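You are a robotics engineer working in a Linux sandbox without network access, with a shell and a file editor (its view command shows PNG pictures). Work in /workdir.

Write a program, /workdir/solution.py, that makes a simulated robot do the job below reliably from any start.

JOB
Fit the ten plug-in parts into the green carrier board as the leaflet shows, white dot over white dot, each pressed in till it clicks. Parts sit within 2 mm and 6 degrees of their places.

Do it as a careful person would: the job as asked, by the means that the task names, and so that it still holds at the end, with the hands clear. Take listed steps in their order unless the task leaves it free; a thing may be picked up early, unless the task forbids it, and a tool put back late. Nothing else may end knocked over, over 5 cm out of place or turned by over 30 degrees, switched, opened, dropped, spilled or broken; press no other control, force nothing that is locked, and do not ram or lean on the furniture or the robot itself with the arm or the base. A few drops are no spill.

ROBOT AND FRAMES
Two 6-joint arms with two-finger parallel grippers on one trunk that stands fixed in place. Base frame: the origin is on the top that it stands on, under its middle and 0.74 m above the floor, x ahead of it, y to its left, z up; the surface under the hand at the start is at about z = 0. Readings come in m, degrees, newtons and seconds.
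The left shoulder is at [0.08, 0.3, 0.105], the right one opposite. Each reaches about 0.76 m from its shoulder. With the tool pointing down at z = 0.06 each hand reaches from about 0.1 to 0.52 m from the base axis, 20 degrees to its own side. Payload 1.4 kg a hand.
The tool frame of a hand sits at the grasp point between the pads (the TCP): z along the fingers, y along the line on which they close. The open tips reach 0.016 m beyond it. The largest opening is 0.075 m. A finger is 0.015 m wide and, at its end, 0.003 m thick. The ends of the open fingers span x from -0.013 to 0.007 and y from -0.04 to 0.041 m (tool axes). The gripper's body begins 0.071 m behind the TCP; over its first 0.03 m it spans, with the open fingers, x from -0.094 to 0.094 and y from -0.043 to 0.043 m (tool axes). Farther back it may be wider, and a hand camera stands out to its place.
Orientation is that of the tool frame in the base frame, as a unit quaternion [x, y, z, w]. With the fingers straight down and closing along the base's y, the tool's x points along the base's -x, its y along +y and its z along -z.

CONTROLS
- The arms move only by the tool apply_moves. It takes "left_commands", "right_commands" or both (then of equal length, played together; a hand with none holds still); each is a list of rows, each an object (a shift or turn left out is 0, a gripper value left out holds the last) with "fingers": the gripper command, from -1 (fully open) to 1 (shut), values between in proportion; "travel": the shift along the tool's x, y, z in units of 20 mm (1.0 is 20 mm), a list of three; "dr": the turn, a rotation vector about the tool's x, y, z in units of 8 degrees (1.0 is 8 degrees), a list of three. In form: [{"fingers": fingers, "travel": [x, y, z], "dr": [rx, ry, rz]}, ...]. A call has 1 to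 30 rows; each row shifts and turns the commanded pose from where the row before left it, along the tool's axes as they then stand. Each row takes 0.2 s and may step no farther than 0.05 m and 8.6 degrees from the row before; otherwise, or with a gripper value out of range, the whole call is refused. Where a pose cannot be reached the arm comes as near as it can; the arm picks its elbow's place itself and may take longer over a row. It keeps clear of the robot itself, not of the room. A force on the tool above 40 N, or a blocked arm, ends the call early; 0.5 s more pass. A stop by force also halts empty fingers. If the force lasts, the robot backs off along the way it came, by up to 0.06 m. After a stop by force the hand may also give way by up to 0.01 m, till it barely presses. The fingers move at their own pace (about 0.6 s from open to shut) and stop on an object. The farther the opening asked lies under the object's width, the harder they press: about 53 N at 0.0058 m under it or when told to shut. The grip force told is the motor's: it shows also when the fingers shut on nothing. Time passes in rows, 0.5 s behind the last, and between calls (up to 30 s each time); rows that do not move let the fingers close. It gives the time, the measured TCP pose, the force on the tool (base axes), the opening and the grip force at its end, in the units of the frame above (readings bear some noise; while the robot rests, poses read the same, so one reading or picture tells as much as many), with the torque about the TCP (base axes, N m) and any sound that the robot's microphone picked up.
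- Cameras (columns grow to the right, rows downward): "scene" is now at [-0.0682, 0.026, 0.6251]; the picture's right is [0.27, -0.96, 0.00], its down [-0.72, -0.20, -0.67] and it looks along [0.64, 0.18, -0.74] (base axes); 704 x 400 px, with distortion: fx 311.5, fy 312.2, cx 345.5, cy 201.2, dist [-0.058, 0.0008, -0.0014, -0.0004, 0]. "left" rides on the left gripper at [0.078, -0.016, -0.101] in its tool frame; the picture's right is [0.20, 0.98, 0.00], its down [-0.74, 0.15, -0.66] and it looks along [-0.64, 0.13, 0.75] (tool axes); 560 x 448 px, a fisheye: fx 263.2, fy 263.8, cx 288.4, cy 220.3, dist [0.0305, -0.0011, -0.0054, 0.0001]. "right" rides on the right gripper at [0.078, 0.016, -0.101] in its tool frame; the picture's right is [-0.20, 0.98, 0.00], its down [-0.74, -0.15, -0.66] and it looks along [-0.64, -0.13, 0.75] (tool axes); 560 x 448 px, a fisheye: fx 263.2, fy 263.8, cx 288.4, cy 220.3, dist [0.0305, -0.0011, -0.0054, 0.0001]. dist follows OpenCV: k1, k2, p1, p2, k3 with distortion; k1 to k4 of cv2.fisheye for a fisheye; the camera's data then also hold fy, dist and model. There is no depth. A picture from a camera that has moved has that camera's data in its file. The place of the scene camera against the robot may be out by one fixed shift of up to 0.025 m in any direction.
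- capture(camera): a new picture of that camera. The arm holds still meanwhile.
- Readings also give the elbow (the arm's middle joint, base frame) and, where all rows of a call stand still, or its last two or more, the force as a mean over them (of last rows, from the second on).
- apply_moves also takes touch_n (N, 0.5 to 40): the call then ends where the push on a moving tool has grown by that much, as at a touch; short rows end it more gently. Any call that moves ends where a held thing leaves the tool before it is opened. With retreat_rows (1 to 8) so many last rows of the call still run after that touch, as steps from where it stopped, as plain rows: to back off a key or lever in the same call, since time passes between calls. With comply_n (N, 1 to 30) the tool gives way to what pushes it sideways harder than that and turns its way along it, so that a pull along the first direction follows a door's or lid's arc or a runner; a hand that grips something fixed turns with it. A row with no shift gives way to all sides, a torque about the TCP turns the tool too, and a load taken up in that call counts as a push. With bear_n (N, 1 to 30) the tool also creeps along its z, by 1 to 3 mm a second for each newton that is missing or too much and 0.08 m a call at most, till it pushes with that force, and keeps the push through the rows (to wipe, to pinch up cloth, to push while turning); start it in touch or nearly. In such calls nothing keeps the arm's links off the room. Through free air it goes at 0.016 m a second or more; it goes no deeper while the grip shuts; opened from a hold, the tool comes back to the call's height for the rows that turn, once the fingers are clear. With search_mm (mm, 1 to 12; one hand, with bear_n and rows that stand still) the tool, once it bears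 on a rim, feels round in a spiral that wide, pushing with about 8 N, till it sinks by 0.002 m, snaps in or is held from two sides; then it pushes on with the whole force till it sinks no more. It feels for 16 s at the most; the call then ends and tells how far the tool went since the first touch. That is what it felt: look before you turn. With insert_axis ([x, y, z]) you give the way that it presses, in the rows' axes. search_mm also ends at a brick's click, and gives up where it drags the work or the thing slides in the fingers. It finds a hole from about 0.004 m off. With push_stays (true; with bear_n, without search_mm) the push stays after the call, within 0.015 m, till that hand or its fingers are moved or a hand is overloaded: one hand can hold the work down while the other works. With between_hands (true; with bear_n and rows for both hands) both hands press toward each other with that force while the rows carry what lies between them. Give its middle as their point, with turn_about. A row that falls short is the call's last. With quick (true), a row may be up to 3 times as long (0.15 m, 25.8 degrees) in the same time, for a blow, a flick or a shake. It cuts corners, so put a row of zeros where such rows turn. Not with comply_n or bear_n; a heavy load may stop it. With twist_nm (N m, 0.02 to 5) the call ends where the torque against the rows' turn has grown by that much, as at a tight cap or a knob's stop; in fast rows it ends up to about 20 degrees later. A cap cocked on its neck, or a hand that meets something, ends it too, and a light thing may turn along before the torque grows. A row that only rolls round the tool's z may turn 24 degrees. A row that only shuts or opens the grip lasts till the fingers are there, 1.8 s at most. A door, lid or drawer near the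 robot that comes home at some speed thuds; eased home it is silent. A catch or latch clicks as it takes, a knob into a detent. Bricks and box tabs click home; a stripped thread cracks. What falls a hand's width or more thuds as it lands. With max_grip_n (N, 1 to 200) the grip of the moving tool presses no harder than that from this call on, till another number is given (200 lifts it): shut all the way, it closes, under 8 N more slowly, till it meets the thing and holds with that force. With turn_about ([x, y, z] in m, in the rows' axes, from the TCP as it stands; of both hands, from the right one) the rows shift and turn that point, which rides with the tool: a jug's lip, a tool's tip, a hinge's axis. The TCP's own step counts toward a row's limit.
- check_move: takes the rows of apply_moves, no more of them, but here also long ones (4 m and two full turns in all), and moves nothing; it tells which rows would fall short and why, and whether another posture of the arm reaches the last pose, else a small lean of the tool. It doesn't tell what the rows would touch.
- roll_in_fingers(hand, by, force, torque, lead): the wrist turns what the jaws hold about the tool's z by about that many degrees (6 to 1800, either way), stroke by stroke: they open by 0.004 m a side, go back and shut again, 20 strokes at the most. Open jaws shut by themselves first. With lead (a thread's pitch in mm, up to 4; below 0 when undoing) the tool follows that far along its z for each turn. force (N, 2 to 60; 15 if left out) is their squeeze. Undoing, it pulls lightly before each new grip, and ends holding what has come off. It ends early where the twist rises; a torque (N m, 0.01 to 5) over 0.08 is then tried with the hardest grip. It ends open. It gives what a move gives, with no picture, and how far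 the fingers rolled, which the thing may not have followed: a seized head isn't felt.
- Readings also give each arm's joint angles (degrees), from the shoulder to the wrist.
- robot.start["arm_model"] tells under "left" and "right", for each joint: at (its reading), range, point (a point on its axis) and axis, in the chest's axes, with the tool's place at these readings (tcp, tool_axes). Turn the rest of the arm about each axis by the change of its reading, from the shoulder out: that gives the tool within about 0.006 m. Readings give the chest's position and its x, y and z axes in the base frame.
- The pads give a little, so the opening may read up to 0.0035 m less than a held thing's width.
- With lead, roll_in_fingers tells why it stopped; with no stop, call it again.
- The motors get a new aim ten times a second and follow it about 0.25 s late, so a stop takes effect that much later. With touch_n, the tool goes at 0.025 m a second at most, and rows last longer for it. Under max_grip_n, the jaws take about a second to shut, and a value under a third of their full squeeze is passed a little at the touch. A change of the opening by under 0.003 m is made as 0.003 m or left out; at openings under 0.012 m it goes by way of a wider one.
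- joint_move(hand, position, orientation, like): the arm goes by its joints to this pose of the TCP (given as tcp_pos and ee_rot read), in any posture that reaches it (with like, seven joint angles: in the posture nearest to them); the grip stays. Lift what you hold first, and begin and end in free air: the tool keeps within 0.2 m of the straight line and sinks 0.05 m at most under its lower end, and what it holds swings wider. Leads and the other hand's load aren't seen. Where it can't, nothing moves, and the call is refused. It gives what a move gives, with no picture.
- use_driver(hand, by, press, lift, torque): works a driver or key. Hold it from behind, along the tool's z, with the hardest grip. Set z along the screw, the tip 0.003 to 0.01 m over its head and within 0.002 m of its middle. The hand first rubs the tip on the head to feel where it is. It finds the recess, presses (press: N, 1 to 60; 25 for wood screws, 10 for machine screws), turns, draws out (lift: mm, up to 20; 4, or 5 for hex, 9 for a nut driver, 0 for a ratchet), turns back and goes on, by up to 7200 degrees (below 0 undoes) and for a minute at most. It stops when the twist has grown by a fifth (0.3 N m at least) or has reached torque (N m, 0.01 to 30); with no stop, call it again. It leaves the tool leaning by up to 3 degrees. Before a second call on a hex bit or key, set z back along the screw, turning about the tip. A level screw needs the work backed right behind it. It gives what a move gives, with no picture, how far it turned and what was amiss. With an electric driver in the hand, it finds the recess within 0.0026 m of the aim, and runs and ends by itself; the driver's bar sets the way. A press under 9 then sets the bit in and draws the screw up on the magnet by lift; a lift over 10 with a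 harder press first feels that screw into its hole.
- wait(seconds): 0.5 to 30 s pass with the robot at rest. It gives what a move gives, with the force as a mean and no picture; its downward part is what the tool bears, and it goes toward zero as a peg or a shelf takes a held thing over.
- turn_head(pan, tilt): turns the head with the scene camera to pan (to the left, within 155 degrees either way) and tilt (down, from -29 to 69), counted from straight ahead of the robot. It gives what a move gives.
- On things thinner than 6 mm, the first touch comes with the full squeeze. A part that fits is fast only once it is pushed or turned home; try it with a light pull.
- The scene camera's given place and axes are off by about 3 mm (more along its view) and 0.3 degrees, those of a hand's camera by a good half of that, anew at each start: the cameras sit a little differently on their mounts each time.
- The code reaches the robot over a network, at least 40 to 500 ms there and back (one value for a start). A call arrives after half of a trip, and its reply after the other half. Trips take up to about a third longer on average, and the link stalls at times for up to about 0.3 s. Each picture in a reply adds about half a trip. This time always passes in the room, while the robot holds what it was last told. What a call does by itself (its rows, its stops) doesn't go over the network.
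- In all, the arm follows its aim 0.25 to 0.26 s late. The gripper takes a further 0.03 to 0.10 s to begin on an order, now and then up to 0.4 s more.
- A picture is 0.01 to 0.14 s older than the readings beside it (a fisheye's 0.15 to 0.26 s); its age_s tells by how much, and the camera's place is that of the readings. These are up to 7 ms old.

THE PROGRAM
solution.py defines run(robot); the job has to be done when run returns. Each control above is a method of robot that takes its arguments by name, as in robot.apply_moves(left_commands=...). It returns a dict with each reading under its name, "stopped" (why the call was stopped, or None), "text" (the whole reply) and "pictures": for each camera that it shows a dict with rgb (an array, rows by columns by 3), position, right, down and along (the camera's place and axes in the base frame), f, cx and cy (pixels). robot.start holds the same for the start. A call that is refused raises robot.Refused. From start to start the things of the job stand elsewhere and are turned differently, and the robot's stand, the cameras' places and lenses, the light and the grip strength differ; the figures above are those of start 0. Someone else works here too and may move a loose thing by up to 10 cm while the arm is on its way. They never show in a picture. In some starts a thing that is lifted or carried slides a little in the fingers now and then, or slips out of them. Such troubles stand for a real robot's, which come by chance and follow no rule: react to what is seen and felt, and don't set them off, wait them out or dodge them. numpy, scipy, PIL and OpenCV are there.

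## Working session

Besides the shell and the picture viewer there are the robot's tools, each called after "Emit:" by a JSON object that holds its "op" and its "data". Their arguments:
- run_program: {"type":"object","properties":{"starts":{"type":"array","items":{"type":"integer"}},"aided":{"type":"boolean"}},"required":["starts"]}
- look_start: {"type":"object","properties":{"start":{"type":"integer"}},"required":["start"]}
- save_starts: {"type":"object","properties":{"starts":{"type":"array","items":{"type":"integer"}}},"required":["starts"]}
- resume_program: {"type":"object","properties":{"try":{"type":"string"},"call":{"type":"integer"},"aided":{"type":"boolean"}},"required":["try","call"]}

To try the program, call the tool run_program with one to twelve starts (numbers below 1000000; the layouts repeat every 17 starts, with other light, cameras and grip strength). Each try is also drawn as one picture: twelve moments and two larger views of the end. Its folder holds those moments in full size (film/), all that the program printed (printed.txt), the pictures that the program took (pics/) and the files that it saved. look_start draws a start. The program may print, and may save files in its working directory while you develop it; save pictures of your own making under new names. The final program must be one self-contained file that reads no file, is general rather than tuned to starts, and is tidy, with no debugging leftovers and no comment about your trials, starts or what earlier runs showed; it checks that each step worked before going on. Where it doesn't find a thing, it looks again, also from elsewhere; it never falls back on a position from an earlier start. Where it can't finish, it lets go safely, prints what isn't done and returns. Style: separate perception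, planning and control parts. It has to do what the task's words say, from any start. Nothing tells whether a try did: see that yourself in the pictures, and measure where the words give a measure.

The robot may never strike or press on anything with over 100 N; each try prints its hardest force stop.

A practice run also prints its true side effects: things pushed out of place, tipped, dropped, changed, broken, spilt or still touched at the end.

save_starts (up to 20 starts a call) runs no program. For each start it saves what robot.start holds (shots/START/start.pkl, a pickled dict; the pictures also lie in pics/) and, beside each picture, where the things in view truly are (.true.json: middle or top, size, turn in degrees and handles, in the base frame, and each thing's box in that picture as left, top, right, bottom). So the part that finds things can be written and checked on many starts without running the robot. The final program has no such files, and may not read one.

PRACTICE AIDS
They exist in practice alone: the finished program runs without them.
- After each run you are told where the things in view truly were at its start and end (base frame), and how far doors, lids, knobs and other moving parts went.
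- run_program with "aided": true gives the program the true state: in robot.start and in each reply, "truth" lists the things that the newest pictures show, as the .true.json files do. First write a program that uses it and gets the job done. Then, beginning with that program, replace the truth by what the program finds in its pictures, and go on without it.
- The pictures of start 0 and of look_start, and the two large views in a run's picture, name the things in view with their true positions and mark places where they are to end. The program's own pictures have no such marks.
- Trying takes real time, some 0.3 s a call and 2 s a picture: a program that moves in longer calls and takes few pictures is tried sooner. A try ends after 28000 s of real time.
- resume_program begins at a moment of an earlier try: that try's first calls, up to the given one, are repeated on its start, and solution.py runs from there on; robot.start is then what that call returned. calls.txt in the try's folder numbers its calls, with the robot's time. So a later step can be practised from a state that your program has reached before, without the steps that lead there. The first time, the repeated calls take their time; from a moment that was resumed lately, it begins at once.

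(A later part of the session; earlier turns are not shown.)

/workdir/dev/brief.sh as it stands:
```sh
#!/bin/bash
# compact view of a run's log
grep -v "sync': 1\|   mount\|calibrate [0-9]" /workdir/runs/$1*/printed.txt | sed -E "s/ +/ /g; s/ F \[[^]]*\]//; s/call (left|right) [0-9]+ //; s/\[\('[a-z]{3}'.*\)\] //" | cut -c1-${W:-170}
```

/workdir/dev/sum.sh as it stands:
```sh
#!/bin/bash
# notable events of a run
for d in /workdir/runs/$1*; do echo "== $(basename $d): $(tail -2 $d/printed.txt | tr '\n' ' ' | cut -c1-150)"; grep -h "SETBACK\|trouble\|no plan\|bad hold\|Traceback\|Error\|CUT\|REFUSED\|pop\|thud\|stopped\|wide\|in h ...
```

```bash
cd /workdir; cat src/e_z_plans.py src/d_z_finding.py
```

```text
# =============================================================================
# PLANNING: holds, regrasps and routes
# =============================================================================

Hold = namedtuple("Hold", "tool width plugs cost")   # the tool's pose in the part's frame; fit to plug it in?
Step = namedtuple("Step", "hand number hold variant grasp target final")

APPROACH = 0.032                  # the straight way down to a part, a socket or the table
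FINGER_ROOM = 0.008               # by how much the jaws open beyond a part's width, at the least
PITCH_RANGE = rad([-35.5, 48.5])  # beyond it the gripper would come too near the table
TURNING_PITCH = rad(38.5)
HALF_TIP = 0.0066


def holds_along(closing, approach, tip, width, plugs, cost):
    """A hold with the camera on either side."""
    return [Hold(frame(np.array([np.cross(y, approach), y, approach]).T, tip - TIP * approach), width * MM, plugs, cost)
            for y in (closing, -closing)]


@lru_cache(None)
def holds_of(kind):
    """The ways to take a part: from above as it stands, and from its sides, to move it or to turn it over."""
    model, axes, holds = part_model(kind), np.eye(3), []
    for angle, width, height, plugs in TOP_GRIPS[kind]:
        closing = spin(Z, rad(angle))[:3, X]
        for lean in rad([0, -18, 18]):
            tip = UP * (height * MM + HALF_TIP * abs(np.sin(lean)))
            approach = np.sin(lean) * np.cross(closing, UP) - np.cos(lean) * UP
            holds += holds_along(closing, approach, tip, width, plugs and not lean, 2 * abs(lean) + 0.3 * (not plugs))
    for axis, width, middle in SIDE_GRIPS[kind]:
        faces = [sign * axes[other] for other in range(3) if other != axis for sign in (1, -1)]
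        for up, lean in itertools.product(faces, [0, -rad(18), rad(18), -TURNING_PITCH, TURNING_PITCH]):
            if up[Z] > 0 and abs(lean) < TURNING_PITCH:
                continue
            approach = np.sin(lean) * np.cross(axes[axis], up) - np.cos(lean) * up
            tip = np.multiply(middle, MM) + 0.004 * approach
            for face in (face for face in faces if -face @ approach > 0.5):
                floor = min(face @ model.low, face @ model.high) + HALF_TIP * norm(np.cross(face, approach))
                tip += face * max(0, floor + 0.002 - face @ tip)
            holds += holds_along(axes[axis], approach, tip, width, False, 3.5 * lean ** 2)
    return holds


def eased(tool):
    """Tool poses with their pitch brought into its range, about the fingertips."""
    pitch = pitch_of(tool)
    return tool @ spin(Y, pitch - np.clip(pitch, *PITCH_RANGE), (0, 0, TIP)) @ shift(0, 0, -TIP)


def shortfall(value, wanted):
    return np.maximum(1 - value / wanted, 0)


def canted(tool, width, side):
    """A tool pose that leans sideways as far as a part of this width allows."""
    angle = np.arcsin(min(0.005 / width, 0.22))
    lowest = carry(tool, (0, 0, TIP))[Z] - HALF_TIP * abs(tool[Z, X])
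    rise = (width / 2 + FINGER_ROOM) * np.sin(angle) - (lowest - 0.001) * (lowest < 0.006)
    return raised(tool @ spin(X, side * angle, (0, 0, TIP)) @ shift(0, 0, -TIP), abs(side) * rise)


def usable(tools):
    """Which tool poses close about level and come from above."""
    return (np.abs(tools[:, Z, Y]) < 0.25) & (np.abs(pitch_of(tools) - PITCH_RANGE.mean()) < rad(55))


def hold_costs(room, hold, tools, spare=0.0):
    """How awkward each of some tool poses is; infinite where it can't be had with room to spare."""
    costs, able = np.full(len(tools), np.inf), np.flatnonzero(usable(tools))
    tools = eased(tools[able])
    joints, above = room.arm.joints_for(tools), room.arm.joints_for(raised(tools, APPROACH))
    margin = np.minimum(limit_margin(joints), limit_margin(above) + rad(2))
    reached = margin > rad(2.5) + 12 * spare
    if reached.any():
        things, robot, table = room.clearance(joints[reached], hold.width + FINGER_ROOM)
        if not spare:
            robot = np.minimum(robot, room.clearance(above[reached], hold.width + FINGER_ROOM).robot + 0.003)
        reach = norm(place_of(tools[reached])[:, :2] - room.arm.foot[:2], axis=1)
        cost = (hold.cost + shortfall(margin[reached], rad(15)) + 3 * shortfall(things, 0.02) ** 2
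                + 7 * shortfall(robot, 0.04) ** 2 + 10 * np.maximum(np.abs(reach - 0.3) - 0.1, 0))
        clear = (np.minimum(things, robot) > 0.002 + spare) & (table > -0.001)
        costs[able[reached]] = np.where(clear, cost, np.inf)
    return costs


class Journey:
    """The best way for a part into its socket: at once, or set down and taken anew on the way."""

    REGRASP_COST = 2.5

    def __init__(self, world, part, place, rooms):
        self.world, self.part, self.rooms = world, part, rooms
        self.options = [(name, number, hold) for name in rooms for number, hold in enumerate(holds_of(part.kind))]
        self.seats = world.seat(place) @ spin(Z, np.linspace(0, 2 * np.pi, SYMMETRY[part.kind], endpoint=False))
        self.plugging = self._costs(self.seats)
        self.plugging[[not hold.plugs for _, _, hold in self.options]] = np.inf

    def _costs(self, poses, spare=0.0):
        return np.array([hold_costs(self.rooms[name], hold, poses @ hold.tool, spare) for name, _, hold in self.options])

    def _spots(self):
        """Free places on the table between the arms' feet."""
        grid = itertools.product(np.arange(0.12, 0.45, 0.04), np.arange(-0.32, 0.33, 0.04), [0.004])
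        spots = np.array([(*self.part.middle[:2], 0.004)] + list(grid))
        free = distance_to_blocks(spots, self.world.blocks(self.part) + ROBOT_BLOCKS)
        spots = spots[free > norm(self.part.model.high[:2]) + 0.018]
        return spots[spread_out(spots, 24)]

    @cached_property
    def _detours(self):
        """For each option: the cost of going on by way of the table, and where to set the part down."""
        kind, spots = self.part.kind, self._spots()
        faces = [face for face in resting_faces(kind) if face[Z, Z] > 0.9 or self.part.pose[Z, Z] < -0.5
                 or face[Z, :3] @ self.part.pose[Z, :3] > 0.8]
        rests = np.array([spin(Z, yaw, (*spot[:2], 0)) @ face
                          for face in faces for spot in spots for yaw in rad(np.arange(0, 360, 30))])
        costs = self._costs(rests, spare=0.008) + 0.5 * norm(place_of(rests) - self.part.middle, axis=1)
        to_go = self.plugging.min(1)
        for _ in range(4):
            onward = costs + (costs + to_go[:, None]).min(0) + self.REGRASP_COST
            to_go = np.minimum(to_go, onward.min(1))
        return onward.min(1), rests[onward.argmin(1)]

    def _taking(self, name, number, hold):
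        """For taking the part where it is: the cost, the best of some variants, and the tool's pose.

        In a tight place the tool may lean sideways, and take a solid part with its very tips."""
        part, tool = self.part, self.part.pose @ hold.tool
        if not usable(tool[None])[0]:
            return np.inf, 0, tool
        depths = [0] + [0.3 * np.ptp(carry(part.pose, part.model.outline)[:, Z])] * (part.kind in PLUGS and not hold.plugs)
        variants = list(itertools.product(depths, (0, -1, 1)))
        tools = np.array([canted(eased(tool) @ shift(0, 0, -depth), hold.width, side) for depth, side in variants])
        costs = hold_costs(self.rooms[name], hold, tools) + 1.5 * ((name, number) in part.awkward_holds)
        costs += [np.inf if (name, number, index) in part.bad_grasps else 2 * (depth > 0) + 3 * abs(side)
                  for index, (depth, side) in enumerate(variants)]
        return costs.min(), costs.argmin(), tools[costs.argmin()]

    def next_step(self, favour=None):
        """The hold to take now and where it leads, or None. A favoured step is kept if it is nearly as good."""
        taking, variants, grasps = zip(*(self._taking(*option) for option in self.options))
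        taking = np.array(taking) - [0.3 * (favour is not None and favour[:2] == option[:2]) for option in self.options]
        direct = self.plugging.min(1)
        if (taking + direct).min() < self.REGRASP_COST + 1:
            detour, rests = np.full(len(direct), np.inf), None
        else:
            detour, rests = self._detours
        total = taking + np.minimum(direct, detour)
        best = total.argmin()
        self.cost = total[best]  # DEBUG
        if not np.isfinite(total[best]):
            return None
        final = direct[best] <= detour[best]
        target = self.seats[self.plugging[best].argmin()] if final else rests[best]
        return Step(*self.options[best], variants[best], grasps[best], target, final)


def spread_out(points, count):
    """The indices of some points that lie far apart, beginning with the first."""
    chosen, distance = [], np.full(len(points), np.inf)
    for _ in range(min(count, len(points))):
        chosen.append(distance.argmax())
        distance = np.minimum(distance, norm(points - points[chosen[-1]], axis=1))
    return chosen


def lifted(arm, joints, height):
    """Joint angles with the tool at least so high; it leans outward where the wrist can't keep it as it is."""
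    tool = arm.true_pose(joints)
    rise = max(height - tool[Z, 3], 0)
    higher = arm.joints_for(raised(tool, rise))
    if limit_margin(higher) < rad(-5):
        higher = joints - (0, rise / max(norm(place_of(tool)[:2] - arm.foot[:2]), 0.15), 0, 0, 0, 0)
    return within_limits(higher, min(rad(2), max(limit_margin(joints), 0)))


def lookout(arm, grasp):
    """Joint angles straight above a grasp, high enough for the camera to look down on the part."""
    hover = raised(grasp, APPROACH)
    joints = within_limits(arm.joints_for(hover), rad(0.5))
    lack = 0.11 - (hover @ arm.mount)[Z, 3]
    return lifted(arm, joints, hover[Z, 3] + lack) if lack > 0 else joints


def route(room, start, goal, opening, load=np.zeros((0, 3)), margin=0.016):
    """Joint angles that lead low and clear from one posture to another, or None."""
    arm, best, best_slack = room.arm, None, 0.004 - margin
    base = max(arm.true_pose(np.array([start, goal]))[:, Z, 3])
    for rise, reach in itertools.product((0, 0.015, 0.035, 0.06), (None, 0.34, 0.26, 0.19)):
        height = min(base, 0.12) + rise
        ends = [lifted(arm, q, height) for q in (start, goal)]
        ways = [arm.posture(q[0], reach, height, q[5]) for q in (start, goal)] if reach else []
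        stops = [start, ends[0], *ways, ends[1], goal]
        path = np.vstack([start] + [span(a, b, rad(4))[1:] for a, b in zip(stops, stops[1:]) if norm(a - b) > 1e-3])
        free = room.clearance(path, opening, load)
        free = np.minimum(np.minimum(free.things, free.robot), free.table - 0.012)
        way = np.r_[0, np.cumsum(norm(np.diff(place_of(arm.true_pose(path)), axis=0), axis=1))]
        wanted = np.minimum(np.minimum(free[0] + 0.25 * way, free[-1] + 0.25 * (way[-1] - way)) - 0.002, margin)
        slack = (free - wanted).min()
        if slack >= 0:
            return path[1:]
        if slack > best_slack and free[1:-1].min(initial=FAR) > 0.003:
            best, best_slack = path[1:], slack
    return best


def viewpoints(room, target, distance, margin):
    """Joint angles at which a hand's camera has a point well in view from about some distance, the best first."""
    arm = room.arm
    ways = itertools.product(rad(np.arange(0, 360, 20)), rad([-35, -18, 0, 20, 38]), rad([8, 22]), (1, 1.25, 1.5, 1.8, 2.1))
    tools, costs = [], []
    for yaw, pitch, ahead, factor in ways:
        tool = tool_at(target, yaw, pitch)
        tools.append(tool @ shift(*(factor * distance * np.array([np.sin(ahead), 0, -np.cos(ahead)]) - place_of(arm.mount))))
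        costs.append(factor + 0.5 * abs(pitch))
    joints, costs = arm.joints_for(np.array(tools)), np.array(costs)
    joints, costs = (values[limit_margin(joints) > rad(4)] for values in (joints, costs))
    if not len(joints):
        return joints, costs
    free = room.clearance(joints, FULL_OPENING)
    order = [i for i in costs.argsort() if min(free.things[i], free.robot[i], free.table[i] - 0.025) > margin]
    return joints[order], costs[order]


class SocketSearch:
    """Where to aim a plug next, going by the spots at which it has stayed on the socket's rim."""

    STEP, CAPTURE = 0.0002, 0.0008

    def __init__(self):
        self.grid = np.moveaxis(np.mgrid[-15:16, -15:16], 0, -1) * self.STEP
        self.chance = (1 + (norm(self.grid, axis=-1) / self.CAPTURE) ** 2) ** -2
        self.aim, self.drifts = np.zeros(2), [np.zeros(2)]

    def missed(self, spot, drift):
        """Notes where the plug stood, and how far the arm had taken it off its aim."""
        self.chance *= 1 - 0.8 * np.exp(-(norm(self.grid - spot, axis=-1) / self.CAPTURE) ** 4)
        self.drifts.append(np.clip(drift, -0.002, 0.002))
        self.aim = self.grid.reshape(-1, 2)[blur(self.chance, 0.0006 / self.STEP).argmax()] - np.mean(self.drifts, 0)
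# =============================================================================
# PERCEPTION: finding the board, the leaflet and the parts
# =============================================================================

Sighting = namedtuple("Sighting", "kind pose score")
LEAFLET_WIDTH, LEAFLET_LEAN = 0.42, rad(27)
SHEEN = np.float32([0.9, 1.0, 1.3])    # the lamps' white, as a multiple of the table's colour


def find_board(view):
    """The board in a scene view, wherever and however it lies."""
    tint, ground = view.picture.rgb / view.light, view.ground(BOARD_HEIGHT)
    green = (tint[..., 1] > 1.6 * tint[..., 0]) & (tint[..., 1] > 1.2 * tint[..., 2]) & in_work_area(ground) & view.usable
    count, labels, stats, _ = cv2.connectedComponentsWithStats(grow(green, 2).astype(np.uint8))
    best = NO_FIT
    for label in 1 + np.argsort(-stats[1:, cv2.CC_STAT_AREA])[:3]:
        middle, size, angle = cv2.minAreaRect(ground[green & (labels == label)][:, :2].astype(np.float32))
        if not 0.1 < max(size) < 0.3:
            continue
        turns = sorted(rad(angle + np.arange(0, 360, 90)), key=np.sin)
        for turn, (x, y) in itertools.product(turns, sorted(itertools.product((0, -0.015, 0.015), repeat=2), key=norm)):
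            guess = spin(Z, turn, (middle[0] + x, middle[1] + y, BOARD_HEIGHT))
            fit = view.fit(board_model(), guess, belief(guess, guess, [30, 30, 15], [0.5, 0.5, 8]), (4, 3, 2, 1, 0.6))
            best = max(best, fit, key=agreement_of)
            if best.agreement > 0.75:
                return best
    return best if best.agreement > 0.6 else NO_FIT


def find_leaflet(views):
    """The leaflet's frame, at the middle of its lower edge, where paper meets table; None if it isn't seen."""
    cell, best, best_score = 0.004, None, 0.4
    ahead, across = np.meshgrid(np.arange(0.25, 0.66, cell), np.arange(-0.8, 0.8, cell), indexing="ij")
    papers = []
    for view in views:
        tint = (blur(view.picture.rgb, 0.7) + 0.02) / (view.light + 0.02)
        papers.append(np.clip(np.log(tint[..., 2] / tint[..., 0]) / 0.14, 0, 1) * (tint[..., 1] > 0.6))
    for yaw in rad(np.arange(-30, 31, 1.5)):
        points = carry(spin(Z, yaw), np.stack([ahead, across, 0 * ahead], -1))
        seen = [view.sees(points).astype(np.float32) for view in views]
        paper = sum(s * cv2.remap(p, view.pixels(points).astype(np.float32), None, cv2.INTER_LINEAR)
                    for view, p, s in zip(views, papers, seen))

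        def strip(width, rows, cols=0):
            mean = [cv2.blur(image, (round(width / cell), 3)) for image in (paper, sum(seen))]
            return np.roll((mean[0] + 0.05) / (mean[1] + 0.1), (-rows, -round(cols / cell)), (0, 1))

        beyond = LEAFLET_WIDTH / 2 + 0.02
        score = strip(LEAFLET_WIDTH, 2) - strip(LEAFLET_WIDTH, -2) - 0.15 * (strip(0.03, 2, beyond) + strip(0.03, 2, -beyond))
        score[~in_work_area(points)] = 0
        at = np.unravel_index(score[3:-3].argmax(), score[3:-3].shape)
        if score[3:-3][at] > best_score:
            best, best_score = spin(Z, yaw, points[3:-3][at]) @ spin(Y, LEAFLET_LEAN), score[3:-3][at]
    return best


def outline_mask(view, blocks=(), rods=()):
    """The pixels that some blocks and rods cover."""
    mask, back = np.zeros(view.usable.shape, np.uint8), inv(view.camera)
    cube = np.array([p for p in itertools.product((-1, -0.5, 0, 0.5, 1), repeat=3) if 1 in np.abs(p)])
    for pose, half in blocks:
        points = carry(back, np.maximum(carry(pose, cube * half), (-np.inf, -np.inf, 0)))
        points = points[points[:, Z] > 0.25 * norm(points, axis=1)]
        if len(points) > 2:
            cv2.fillConvexPoly(mask, cv2.convexHull(view.picture.project(points).round().astype(np.int32)), 1)
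    for a, b, radius in rods:
        for point in carry(back, span(a, b, 0.015)):
            if point[Z] > max(0.4 * norm(point), 0.12):
                size = view.picture.focal[0] * radius / (norm(point) if view.picture.fisheye else point[Z])
                cv2.circle(mask, tuple(int(v) for v in view.picture.project(point)), int(size), 1, -1)
    return mask > 0


class Blob:
    """A patch that isn't table, to be explained by one of the parts."""

    SLIDE = 8

    def __init__(self, view, mask, open_ground):
        self.view, self.mask = view, mask
        self.middle = view.ground(0.01)[mask].mean(0)
        self.pixel_size = norm(self.middle - place_of(view.camera)) / view.picture.focal[0]
        self.whole = open_ground[grow(mask, 2)].mean() > 0.97
        self._open = np.pad(open_ground.astype(np.float32), self.SLIDE)
        seen = (np.sqrt(view.contrast) - 1) * (grow(mask, 3) & open_ground)[..., None]
        self._seen = np.pad(seen.astype(np.float32), ((self.SLIDE,) * 2,) * 2 + ((0, 0),))
        self._energy = (seen ** 2).sum()

    def explain(self, kind, pose, slide=True, sheen=0.2):
        """The share of the patch's contrast that a part explains, slid to where it does so best."""
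        model, view = part_model(kind), self.view
        window = view.picture.window(carry(inv(view.camera) @ pose, model.outline), 3)
        left, top, right, bottom = window
        if min(right - left, bottom - top) < 4:
            return Sighting(kind, pose, -1.0)
        drawing = Drawing(view.picture, [(model, inv(view.camera) @ pose)], window, 1 + (self.pixel_size > 1.2 * MM or not slide))
        gloss = sheen * np.sqrt(drawing.expected.max(1)) * (drawing.owner == 0)
        drawn = np.sqrt(drawing.paint(np.hypot(drawing.expected, gloss[:, None] * SHEEN), 1.2)) - 1
        area = np.s_[top:bottom + 2 * self.SLIDE, left:right + 2 * self.SLIDE]
        gain = (2 * cv2.matchTemplate(self._seen[area], drawn, cv2.TM_CCORR)
                - cv2.matchTemplate(self._open[area], (drawn ** 2).sum(-1), cv2.TM_CCORR))
        row, col = np.unravel_index(gain.argmax(), gain.shape) if slide else (self.SLIDE, self.SLIDE)
        middle = carry(pose, model.middle)
        moved = view.point_at(view.pixels(middle) + (col - self.SLIDE, row - self.SLIDE), middle[Z])
        return Sighting(kind, shift(*(moved - middle)) @ pose, gain[row, col] / self._energy)

    def sightings(self, kind, face, yaws):
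        return sorted((self.explain(kind, spin(Z, yaw, (*self.middle[:2], 0)) @ face) for yaw in yaws), key=lambda s: -s.score)

    def recall(self, kind, pose):
        """A part that rests as it was seen to, where the patch is."""
        model = part_model(kind)
        offset = (self.middle - carry(pose, model.middle))[:2]
        return self.explain(kind, shift(*offset, -carry(pose, model.outline)[:, Z].min()) @ pose)

    def recognise(self, kinds, tumbled=False):
        """The likeliest parts and poses, best first."""
        ways = [(kind, face) for kind in kinds for face in resting_faces(kind)[:6 if tumbled else 1 + (kind in PLUGS)]]
        ways.sort(key=lambda way: -self.sightings(*way, rad(np.arange(0, 360, 51.5)))[0].score)
        found = [s for way in ways[:3] for s in self.sightings(*way, rad(np.arange(0, 360, 15)))]
        return sorted(found, key=lambda s: -s.score)

    def pinpoint(self, sightings, others, expected=()):
        """The best of some sightings once each has been fitted closely. The expected ones are always among them."""
        rivals, results = list(expected), []
        for sighting in sightings:
            if sighting.score > sightings[0].score - 0.2 and all(differ(sighting, rival) for rival in rivals):
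                rivals.append(sighting)
        for kind, pose, _ in rivals[:5]:
            prior = belief(pose, np.eye(4), [10, 10, 1.5], [0.1, 0.1, 10])
            fit = self.view.fit(part_model(kind), pose, prior, (3, 2, 1.2, 0.7), others)
            if fit.pose is not None:
                score = (fit.agreement + max(self.explain(kind, fit.pose, False, sheen).score for sheen in (0, 0.3, 0.55))) / 2
                score -= 10 * max(abs(fit.pose[Z, 3] - pose[Z, 3]) - 0.004, 0)
                results.append(Sighting(kind, along_sight(fit.pose, place_of(self.view.camera), shift(*place_of(pose))), score))
        self.results = sorted(results, key=lambda s: -s.score)  # DEBUG
        return max(results, key=lambda s: s.score, default=sightings[0]._replace(score=0.0))


def differ(a, b):
    """Whether two sightings would look unlike each other."""
    alike = a.pose @ spin(Z, np.linspace(0, 2 * np.pi, SYMMETRY[a.kind], endpoint=False))
    return a.kind != b.kind or norm(twist_between(alike, b.pose)[:, 3:], axis=1).min() > rad(35)


def find_blobs(view, hidden):
    """The patches of a part's size on the table, outside the hidden pixels."""
    ground, camera = view.ground(0.01), place_of(view.camera)
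    open_ground = view.usable & ~hidden & in_work_area(ground) & (norm(ground - camera, axis=-1) < 2.2 * camera[Z])
    count, labels, stats, centres = cv2.connectedComponentsWithStats((open_ground & ~view.bare).astype(np.uint8))
    blobs = []
    for label in range(1, count):
        pixel_size = norm(view.point_at(centres[label], 0.01) - place_of(view.camera)) / view.picture.focal[0]
        area, extent = stats[label, cv2.CC_STAT_AREA] * pixel_size ** 2, stats[label, 2:4].max() * pixel_size
        if area > 90 * MM ** 2 and extent < 0.11:
            border = grow(labels == label, 2) & (labels != label)
            if view.bare[border].mean() > 0.4 and in_work_area(ground[border]).all():
                blobs.append(Blob(view, labels == label, open_ground))
    return blobs
```

```bash
cd /workdir; W=160 N=40 dev/sum.sh 027_start4; W=160 N=20 dev/sum.sh 027_start3
```

```text
== 027_start4: Not fitted: sensor, radio real 673 waiting 563 cpu 93 MB 299 calls 977 sim 1997.3 
[127 240s] SETBACK the part isn't where it was seen
[305 533s] call left 30 {} [259.6 117.1 82.3] w 0.00 stopped in row 25 (left hand): the held thing left the tool; the commanded pose is now the measured one
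[305 533s] trouble: stopped in row 25 (left hand): the held thing left the tool; the commanded pose is now the measured one
[309 536s] SETBACK stopped in row 25 (left hand): the held thing left the tool; the commanded pose is now the measured one
[312 542s] SETBACK the part isn't where it was seen
[390 792s] bad hold the arm can't get down to the part
[391 792s] bad hold the arm can't get down to the part
[494 920s] trouble: the part doesn't go in
[499 925s] SETBACK the part doesn't go in
[505 944s] SETBACK the part isn't where it was seen
[581 1178s] trouble: the fingers don't get down to the part
[584 1180s] SETBACK the fingers don't get down to the part
[592 1189s] trouble: the fingers don't get down to the part
[595 1192s] SETBACK the fingers don't get down to the part
[604 1207s] trouble: the fingers don't get down to the part
[607 1209s] SETBACK the fingers don't get down to the part
[616 1226s] trouble: the fingers don't get down to the part
[619 1229s] SETBACK the fingers don't get down to the part
[628 1243s] trouble: the fingers don't get down to the part
[631 1246s] SETBACK the fingers don't get down to the part
[639 1255s] trouble: the fingers don't get down to the part
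[642 1258s] SETBACK the fingers don't get down to the part
[650 1266s] trouble: the fingers don't get down to the part
[653 1269s] SETBACK the fingers don't get down to the part
[661 1282s] trouble: the fingers don't get down to the part
[664 1285s] SETBACK the fingers don't get down to the part
== 027_start3: All ten parts are fitted. real 471 waiting 369 cpu 85 MB 302 calls 700 sim 1285.2 
[115 274s] call left 8 {'bear_n': 30} [362.5 114.6 45.2] w 14.00 heard: snap | stopped in row 8 (left hand): the force on the tool passed its limit at 40 N (the
[322 620s] trouble: the fingers don't get down to the part
[325 623s] SETBACK the fingers don't get down to the part
[333 634s] trouble: the fingers don't get down to the part
[336 637s] SETBACK the fingers don't get down to the part
[345 654s] trouble: the fingers don't get down to the part
[348 657s] SETBACK the fingers don't get down to the part
[357 675s] trouble: the fingers don't get down to the part
[360 678s] SETBACK the fingers don't get down to the part
[369 695s] trouble: the fingers don't get down to the part
[372 698s] SETBACK the fingers don't get down to the part
[380 709s] trouble: the fingers don't get down to the part
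[383 712s] SETBACK the fingers don't get down to the part
[391 723s] trouble: the fingers don't get down to the part
[394 726s] SETBACK the fingers don't get down to the part
[436 812s] trouble: the fingers don't get down to the part
[439 815s] SETBACK the fingers don't get down to the part
[447 829s] trouble: the fingers don't get down to the part
[450 832s] SETBACK the fingers don't get down to the part
[478 906s] call right 3 {} [122.9 -89.5 16.1] w 39.60 stopped in row 3 (right hand): the force on the tool passed its limit at 40 N (the readings are from after
```

```bash
cd /workdir; W=150 dev/brief.sh 027_start4 | awk -F'[][ ]' '$2>=280 && $2<=330' | head -70; ls runs/027_start4 | head; cat dev/debug.py
```

```text
[282 497s] socket b 0.76 [-2.1 -0.5 1.2] same (0.69, 0, 0) OFF [1.4, 0.2, 14.9, 0.4, -0.5, 0.4]
[285 501s] LANDED aimed [ 0.24 -0.06] by readings [-0.3 -1.4 1.5 -1.3 1.2 -0.4] 2 [0.5, 0.4, -1] [-0.4, 0.0, -1]
[286 503s] {'bear_n': 12} [313.7 147.7 38.3] w 24.90 
[287 503s] socket b 0.71 [-1.6 -1. -0. ] same (0.7, 0, 0) OFF [-0.7, -0.5, 2.0, -1.0, 1.2, -0.4]
[288 506s] {'bear_n': 20} [313.9 147.5 36.9] w 24.90 heard: snap
[290 507s] socket b 0.70 [-3.1 -1.2 0.9] same (0.69, 0, 0) OFF [-0.5, -0.5, 1.0, -0.9, 1.1, -0.4]
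[293 510s] ===== 5 sensor [418.8 322.8 9. ]
[293 510s] plan left 1.0 w 9.80 pitch 0 cant 0 final
[297 520s] seen exactly sensor 0.85 [416.9 323.6 0. ] y-1.1 whole | vs truth [-1. 1. -0.] yaw -0 tilt 0/0
[297 520s] plan left 1.0 w 9.80 pitch 0 cant 0 final
[302 525s] grasped w 8.70 N 54.10 off [-1.2 -0.5 1.3 0.1 -0.1 -0.4]
[304 526s] in hand p 0.91 [0.2 0.2 0.1] | vs truth [-1. 0. 0.] yaw -0 tilt 0/1
[305 533s] {} [259.6 117.1 82.3] w 0.00 stopped in row 25 (left hand): the held thing left the tool; the commanded pose is now the measured one
[305 533s] trouble: stopped in row 25 (left hand): the held thing left the tool; the commanded pose is now the measured one
[309 536s] SETBACK stopped in row 25 (left hand): the held thing left the tool; the commanded pose is now the measured one
[309 536s] ===== 5 sensor [416.9 323.6 9. ]
[309 536s] plan left 6.0 w 13.70 pitch 0 cant 0 final
[312 542s] SETBACK the part isn't where it was seen
[315 550s] scene [('rela', [435.0, 83.0]), ('fuse', [362.0, 235.0]), ('buzz', [236.0, -108.0]), ('radi', [140.0, -178.0]), ('buzz?', [110.0, -417.0])]
[317 556s] seen fuse 0.78 [351.9 241.3 5. ] y75.0 whole | vs truth [-0. 2. 0.] yaw -3 tilt 90/90
[320 567s] seen buzzer 0.43 [ 83.4 -309.3 9. ] y0.0 | vs truth [-153. -210. -0.] yaw 4 tilt 90/0
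[320 567s] seen relay 0.37 [ 120.1 -225. 0. ] y45.0 | vs truth [-316. -308. 4.] yaw 89 tilt 0/90
[323 579s] seen exactly fuse 0.78 [351. 239. 5.] y77.9 whole | vs truth [-1. -0. -0.] yaw -0 tilt 90/90
[325 584s] seen exactly relay 0.94 [444.8 90.7 9. ] y-45.2 whole | vs truth [-0. -1. 0.] yaw -1 tilt 90/90
[330 602s] seen exactly buzzer 0.96 [ 236.8 -107.4 0. ] y64.0 whole | vs truth [ 1. 1. -0.] yaw 8 tilt 0/0
calls.txt
film
film.png
log.pkl
pics
printed.txt
solution.py

# ---------------- development only
import os, pickle, time as _time, traceback
np.set_printoptions(precision=3, suppress=True, linewidth=200)
_SC = np.r_[[1000] * 3, [57.296] * 3]
_NAMES = {'motor driver module':'driver','regulator module':'regulator','processor module':'processor','motion sensor module':'sensor','radio module':'radio','power relay':'relay','fuse cartridge':'fuse','round buzzer':'buzzer'}
class _D: most = 1100; n = 0; t = 0; log = []; truth = []; t0 = _time.time(); moves = []; wait = 0
class _Proxy:
    def __init__(s, r): s.r = r; s.start = r.start; s.Refused = r.Refused
    def __getattr__(s, name):
        def f(**kw):
            t = _time.time()
            if _D.n > _D.most: raise SystemError('too many calls')
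            try: out = getattr(s.r, name)(**kw)
            finally: _D.n += 1; _D.wait += _time.time() - t
            _D.t = out.get('time', _D.t); _D.last = out
            if out.get('truth'): _D.truth = out['truth']
            return out
        return f
def _f(x):
    if isinstance(x, list): return str(x)
    if isinstance(x, np.ndarray):
        if x.shape == (4, 4): return f"{(x[:3,3]*1000).round(1)} y{deg(heading(x)):.1f}"
        if x.shape == (6,) and np.abs(x).max() < 0.2: return str((x * _SC).round(1))
        if x.shape == (3,): return str((x * 1000).round(1))
        return str(x.round(2))
    if isinstance(x, (float, np.floating)): return f"{x:.2f}"
    return str(x)
def note(*a): print(f"[{_D.n} {_D.t:.0f}s]", *map(_f, a), flush=True)
def keep(hand, view):
    d = {k: v for k, v in _D.last['pictures'][hand.name].items() if k != 'rgb'}
    _D.log.append(dict(n=_D.n, h=hand.name, data=d, camera=view.camera, tool=hand.pose, joints=hand.joints.copy(), opening=hand.opening, mount=hand.arm.mount.copy(), truth=_D.truth, seated=set(_D.job.world.seated), wboard=_D.job.world.board, tag='view'))
def said(hand, rows, options):
    r = hand.reply
    extra = [l for l in r['text'].split('\n') if not l.startswith(('left_', 'right_', 'time', 'chest', 'head', 'left joints', 'right joints', 'truth', 'stops so far'))]
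    if options or r['stopped'] or any(extra): note('   call', hand.name, len(rows), {k: v for k, v in options.items() if k != 'insert_axis'}, place_of(hand.pose), 'F', r[hand.name + '_wrist_force'], 'w', r[hand.name + '_width'] * 1000, ' | '.join(extra)[:400])
def went(hand, path): _D.moves.append(dict(n=_D.n, h=hand.name, path=np.array(path), end=hand.joints.copy(), aim=hand.arm.read_joints(hand.aim), known=hand.aim_known))
def _true(kind, at):
    c = [t for t in _D.truth if _NAMES.get(t['name']) == kind]
    return min(c, key=lambda t: norm(np.subtract(t['centre'], at)), default=None)
def _vs(kind, pose):
    m = carry(pose, part_model(kind).middle); t = _true(kind, m)
    if t is None: return ''
    per = 360 / SYMMETRY[kind] if t['tilt'] < 45 else 360
    yaw = deg(heading(pose)) if pose[2, 2] > 0.7 else deg(np.arctan2(pose[0, 2], -pose[1, 2]))
    return f"| vs truth {((m - t['centre']) * 1000).round(0)} yaw {(yaw - t['yaw'] + per / 2) % per - per / 2:.0f} tilt {deg(np.arccos(np.clip(pose[2,2],-1,1))):.0f}/{t['tilt']}"
def listed(job, view):
    if not view.picture.fisheye: note('scene', [(p.kind[:4] + '?' * (p.certainty == 0), (p.middle[:2] * 1000).round().tolist()) for p in job.world.loose])
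def identified(job, blob, best, exactly):
    if best.kind is None: return note('   blob unexplained', blob.middle)
    if exactly or blob.view.picture.fisheye:
        note('   seen' + ' exactly' * exactly, best.kind, best.score, best.pose, 'whole' * bool(blob.whole), [(s.kind[:3], round(float(s.score), 3), round(deg(heading(s.pose)))) for s in blob.results] if exactly else '', _vs(best.kind, best.pose))
    if exactly: _D.log[-1].update(tag='look', kind=best.kind, pose=best.pose, score=best.score)
def planned(job, part, step):
    if step is None:
        _D.log.append(dict(n=_D.n, h='plan', board=job.world.board, leaflet=job.world.leaflet, seated=set(job.world.seated), loose=[(p.kind, p.pose, p.certainty, p is part, set(p.bad_grasps)) for p in job.world.loose], arms={n: (h.arm.joint_errors, h.arm.tool_error, h.arm.mount, h.arm.base_error) for n, h in job.hands.items()}))
        return note('   no plan')
    note('   plan', step.hand, f'{step.number}.{step.variant}', 'w', step.hold.width * 1000, 'pitch', round(deg(pitch_of(step.grasp))), 'cant', round(deg(step.grasp[2, 1])), 'final' if step.final else _f(step.target) + f' up {step.target[2,:3].round()}')
def grasped(job, hand, part, step, off): note('   grasped w', hand.opening * 1000, 'N', hand.reply[hand.name + '_gripper_force'], 'off', off)
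def in_hand(grip, fit):
    hand, part = grip.hand, grip.part
    if fit is None:
        _D.held = f"same {grip.imprint.last}"
        if not any(f.name == 'look_at_socket' for f in traceback.extract_stack()): note('   in hand', _D.held, _vs(part.kind, grip.pose))
        return _D.log[-1].update(tag='held', kind=part.kind, pose=grip.pose, score=grip.imprint.last[0])
    if grip.imprint: note('   MOVED?', getattr(grip.imprint, 'last', None), getattr(fit_held, 'all', None))
    if fit.pose is None:
        _D.log[-1].update(tag='lost', kind=part.kind, pose=grip.pose, score=0)
        return note('   in hand: none, w', hand.opening * 1000, _vs(part.kind, grip.pose))
    _D.held = f"p {fit.agreement:.2f} {(place_of(fit.pose) - place_of(grip.held)).round(4) * 1000}"
    if not any(f.name == 'look_at_socket' for f in traceback.extract_stack()): note('   in hand', _D.held, _vs(part.kind, hand.pose @ fit.pose))
    _D.log[-1].update(tag='held', kind=part.kind, pose=hand.pose @ fit.pose, score=fit.agreement)
def at_socket(job, grip, board, seat):
    note('   socket b', board.agreement, twist_between(job.world.board, board.pose)[:3], _D.held, 'OFF', (twist_between(seat, grip.pose) * _SC).round(1).tolist())
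    _D.log[-1].update(tag='socket', board=board.pose, seat=seat)
def poised(hand, lateral, dz, wrong): _D.poise.append((lateral[[0, 2]] * 1000).round(1).tolist() + [round(dz * 1000)])
_D.poise = []
def landed(job, hand, seat, held, aimed):
    note('   LANDED aimed', aimed * 1000, 'by readings', twist_between(seat, hand.pose @ held), 'F', hand.reply[hand.name + '_wrist_force'], len(_D.poise), _D.poise[0], _D.poise[-1]); _D.poise = []
def run(robot):
    _D.truth = robot.start.get('truth', [])
    _D.job = Job(_Proxy(robot))
    try: _D.job.run()
    except SystemError as e: print('CUT', e)
    finally:
        pickle.dump(dict(log=_D.log, moves=_D.moves), open('log.pkl', 'wb'))
        print('real', round(_time.time() - _D.t0), 'waiting', round(_D.wait), 'cpu', round(_time.process_time()), 'MB', __import__('resource').getrusage(0).ru_maxrss // 1024, 'calls', _D.n, 'sim', _D.t)
```

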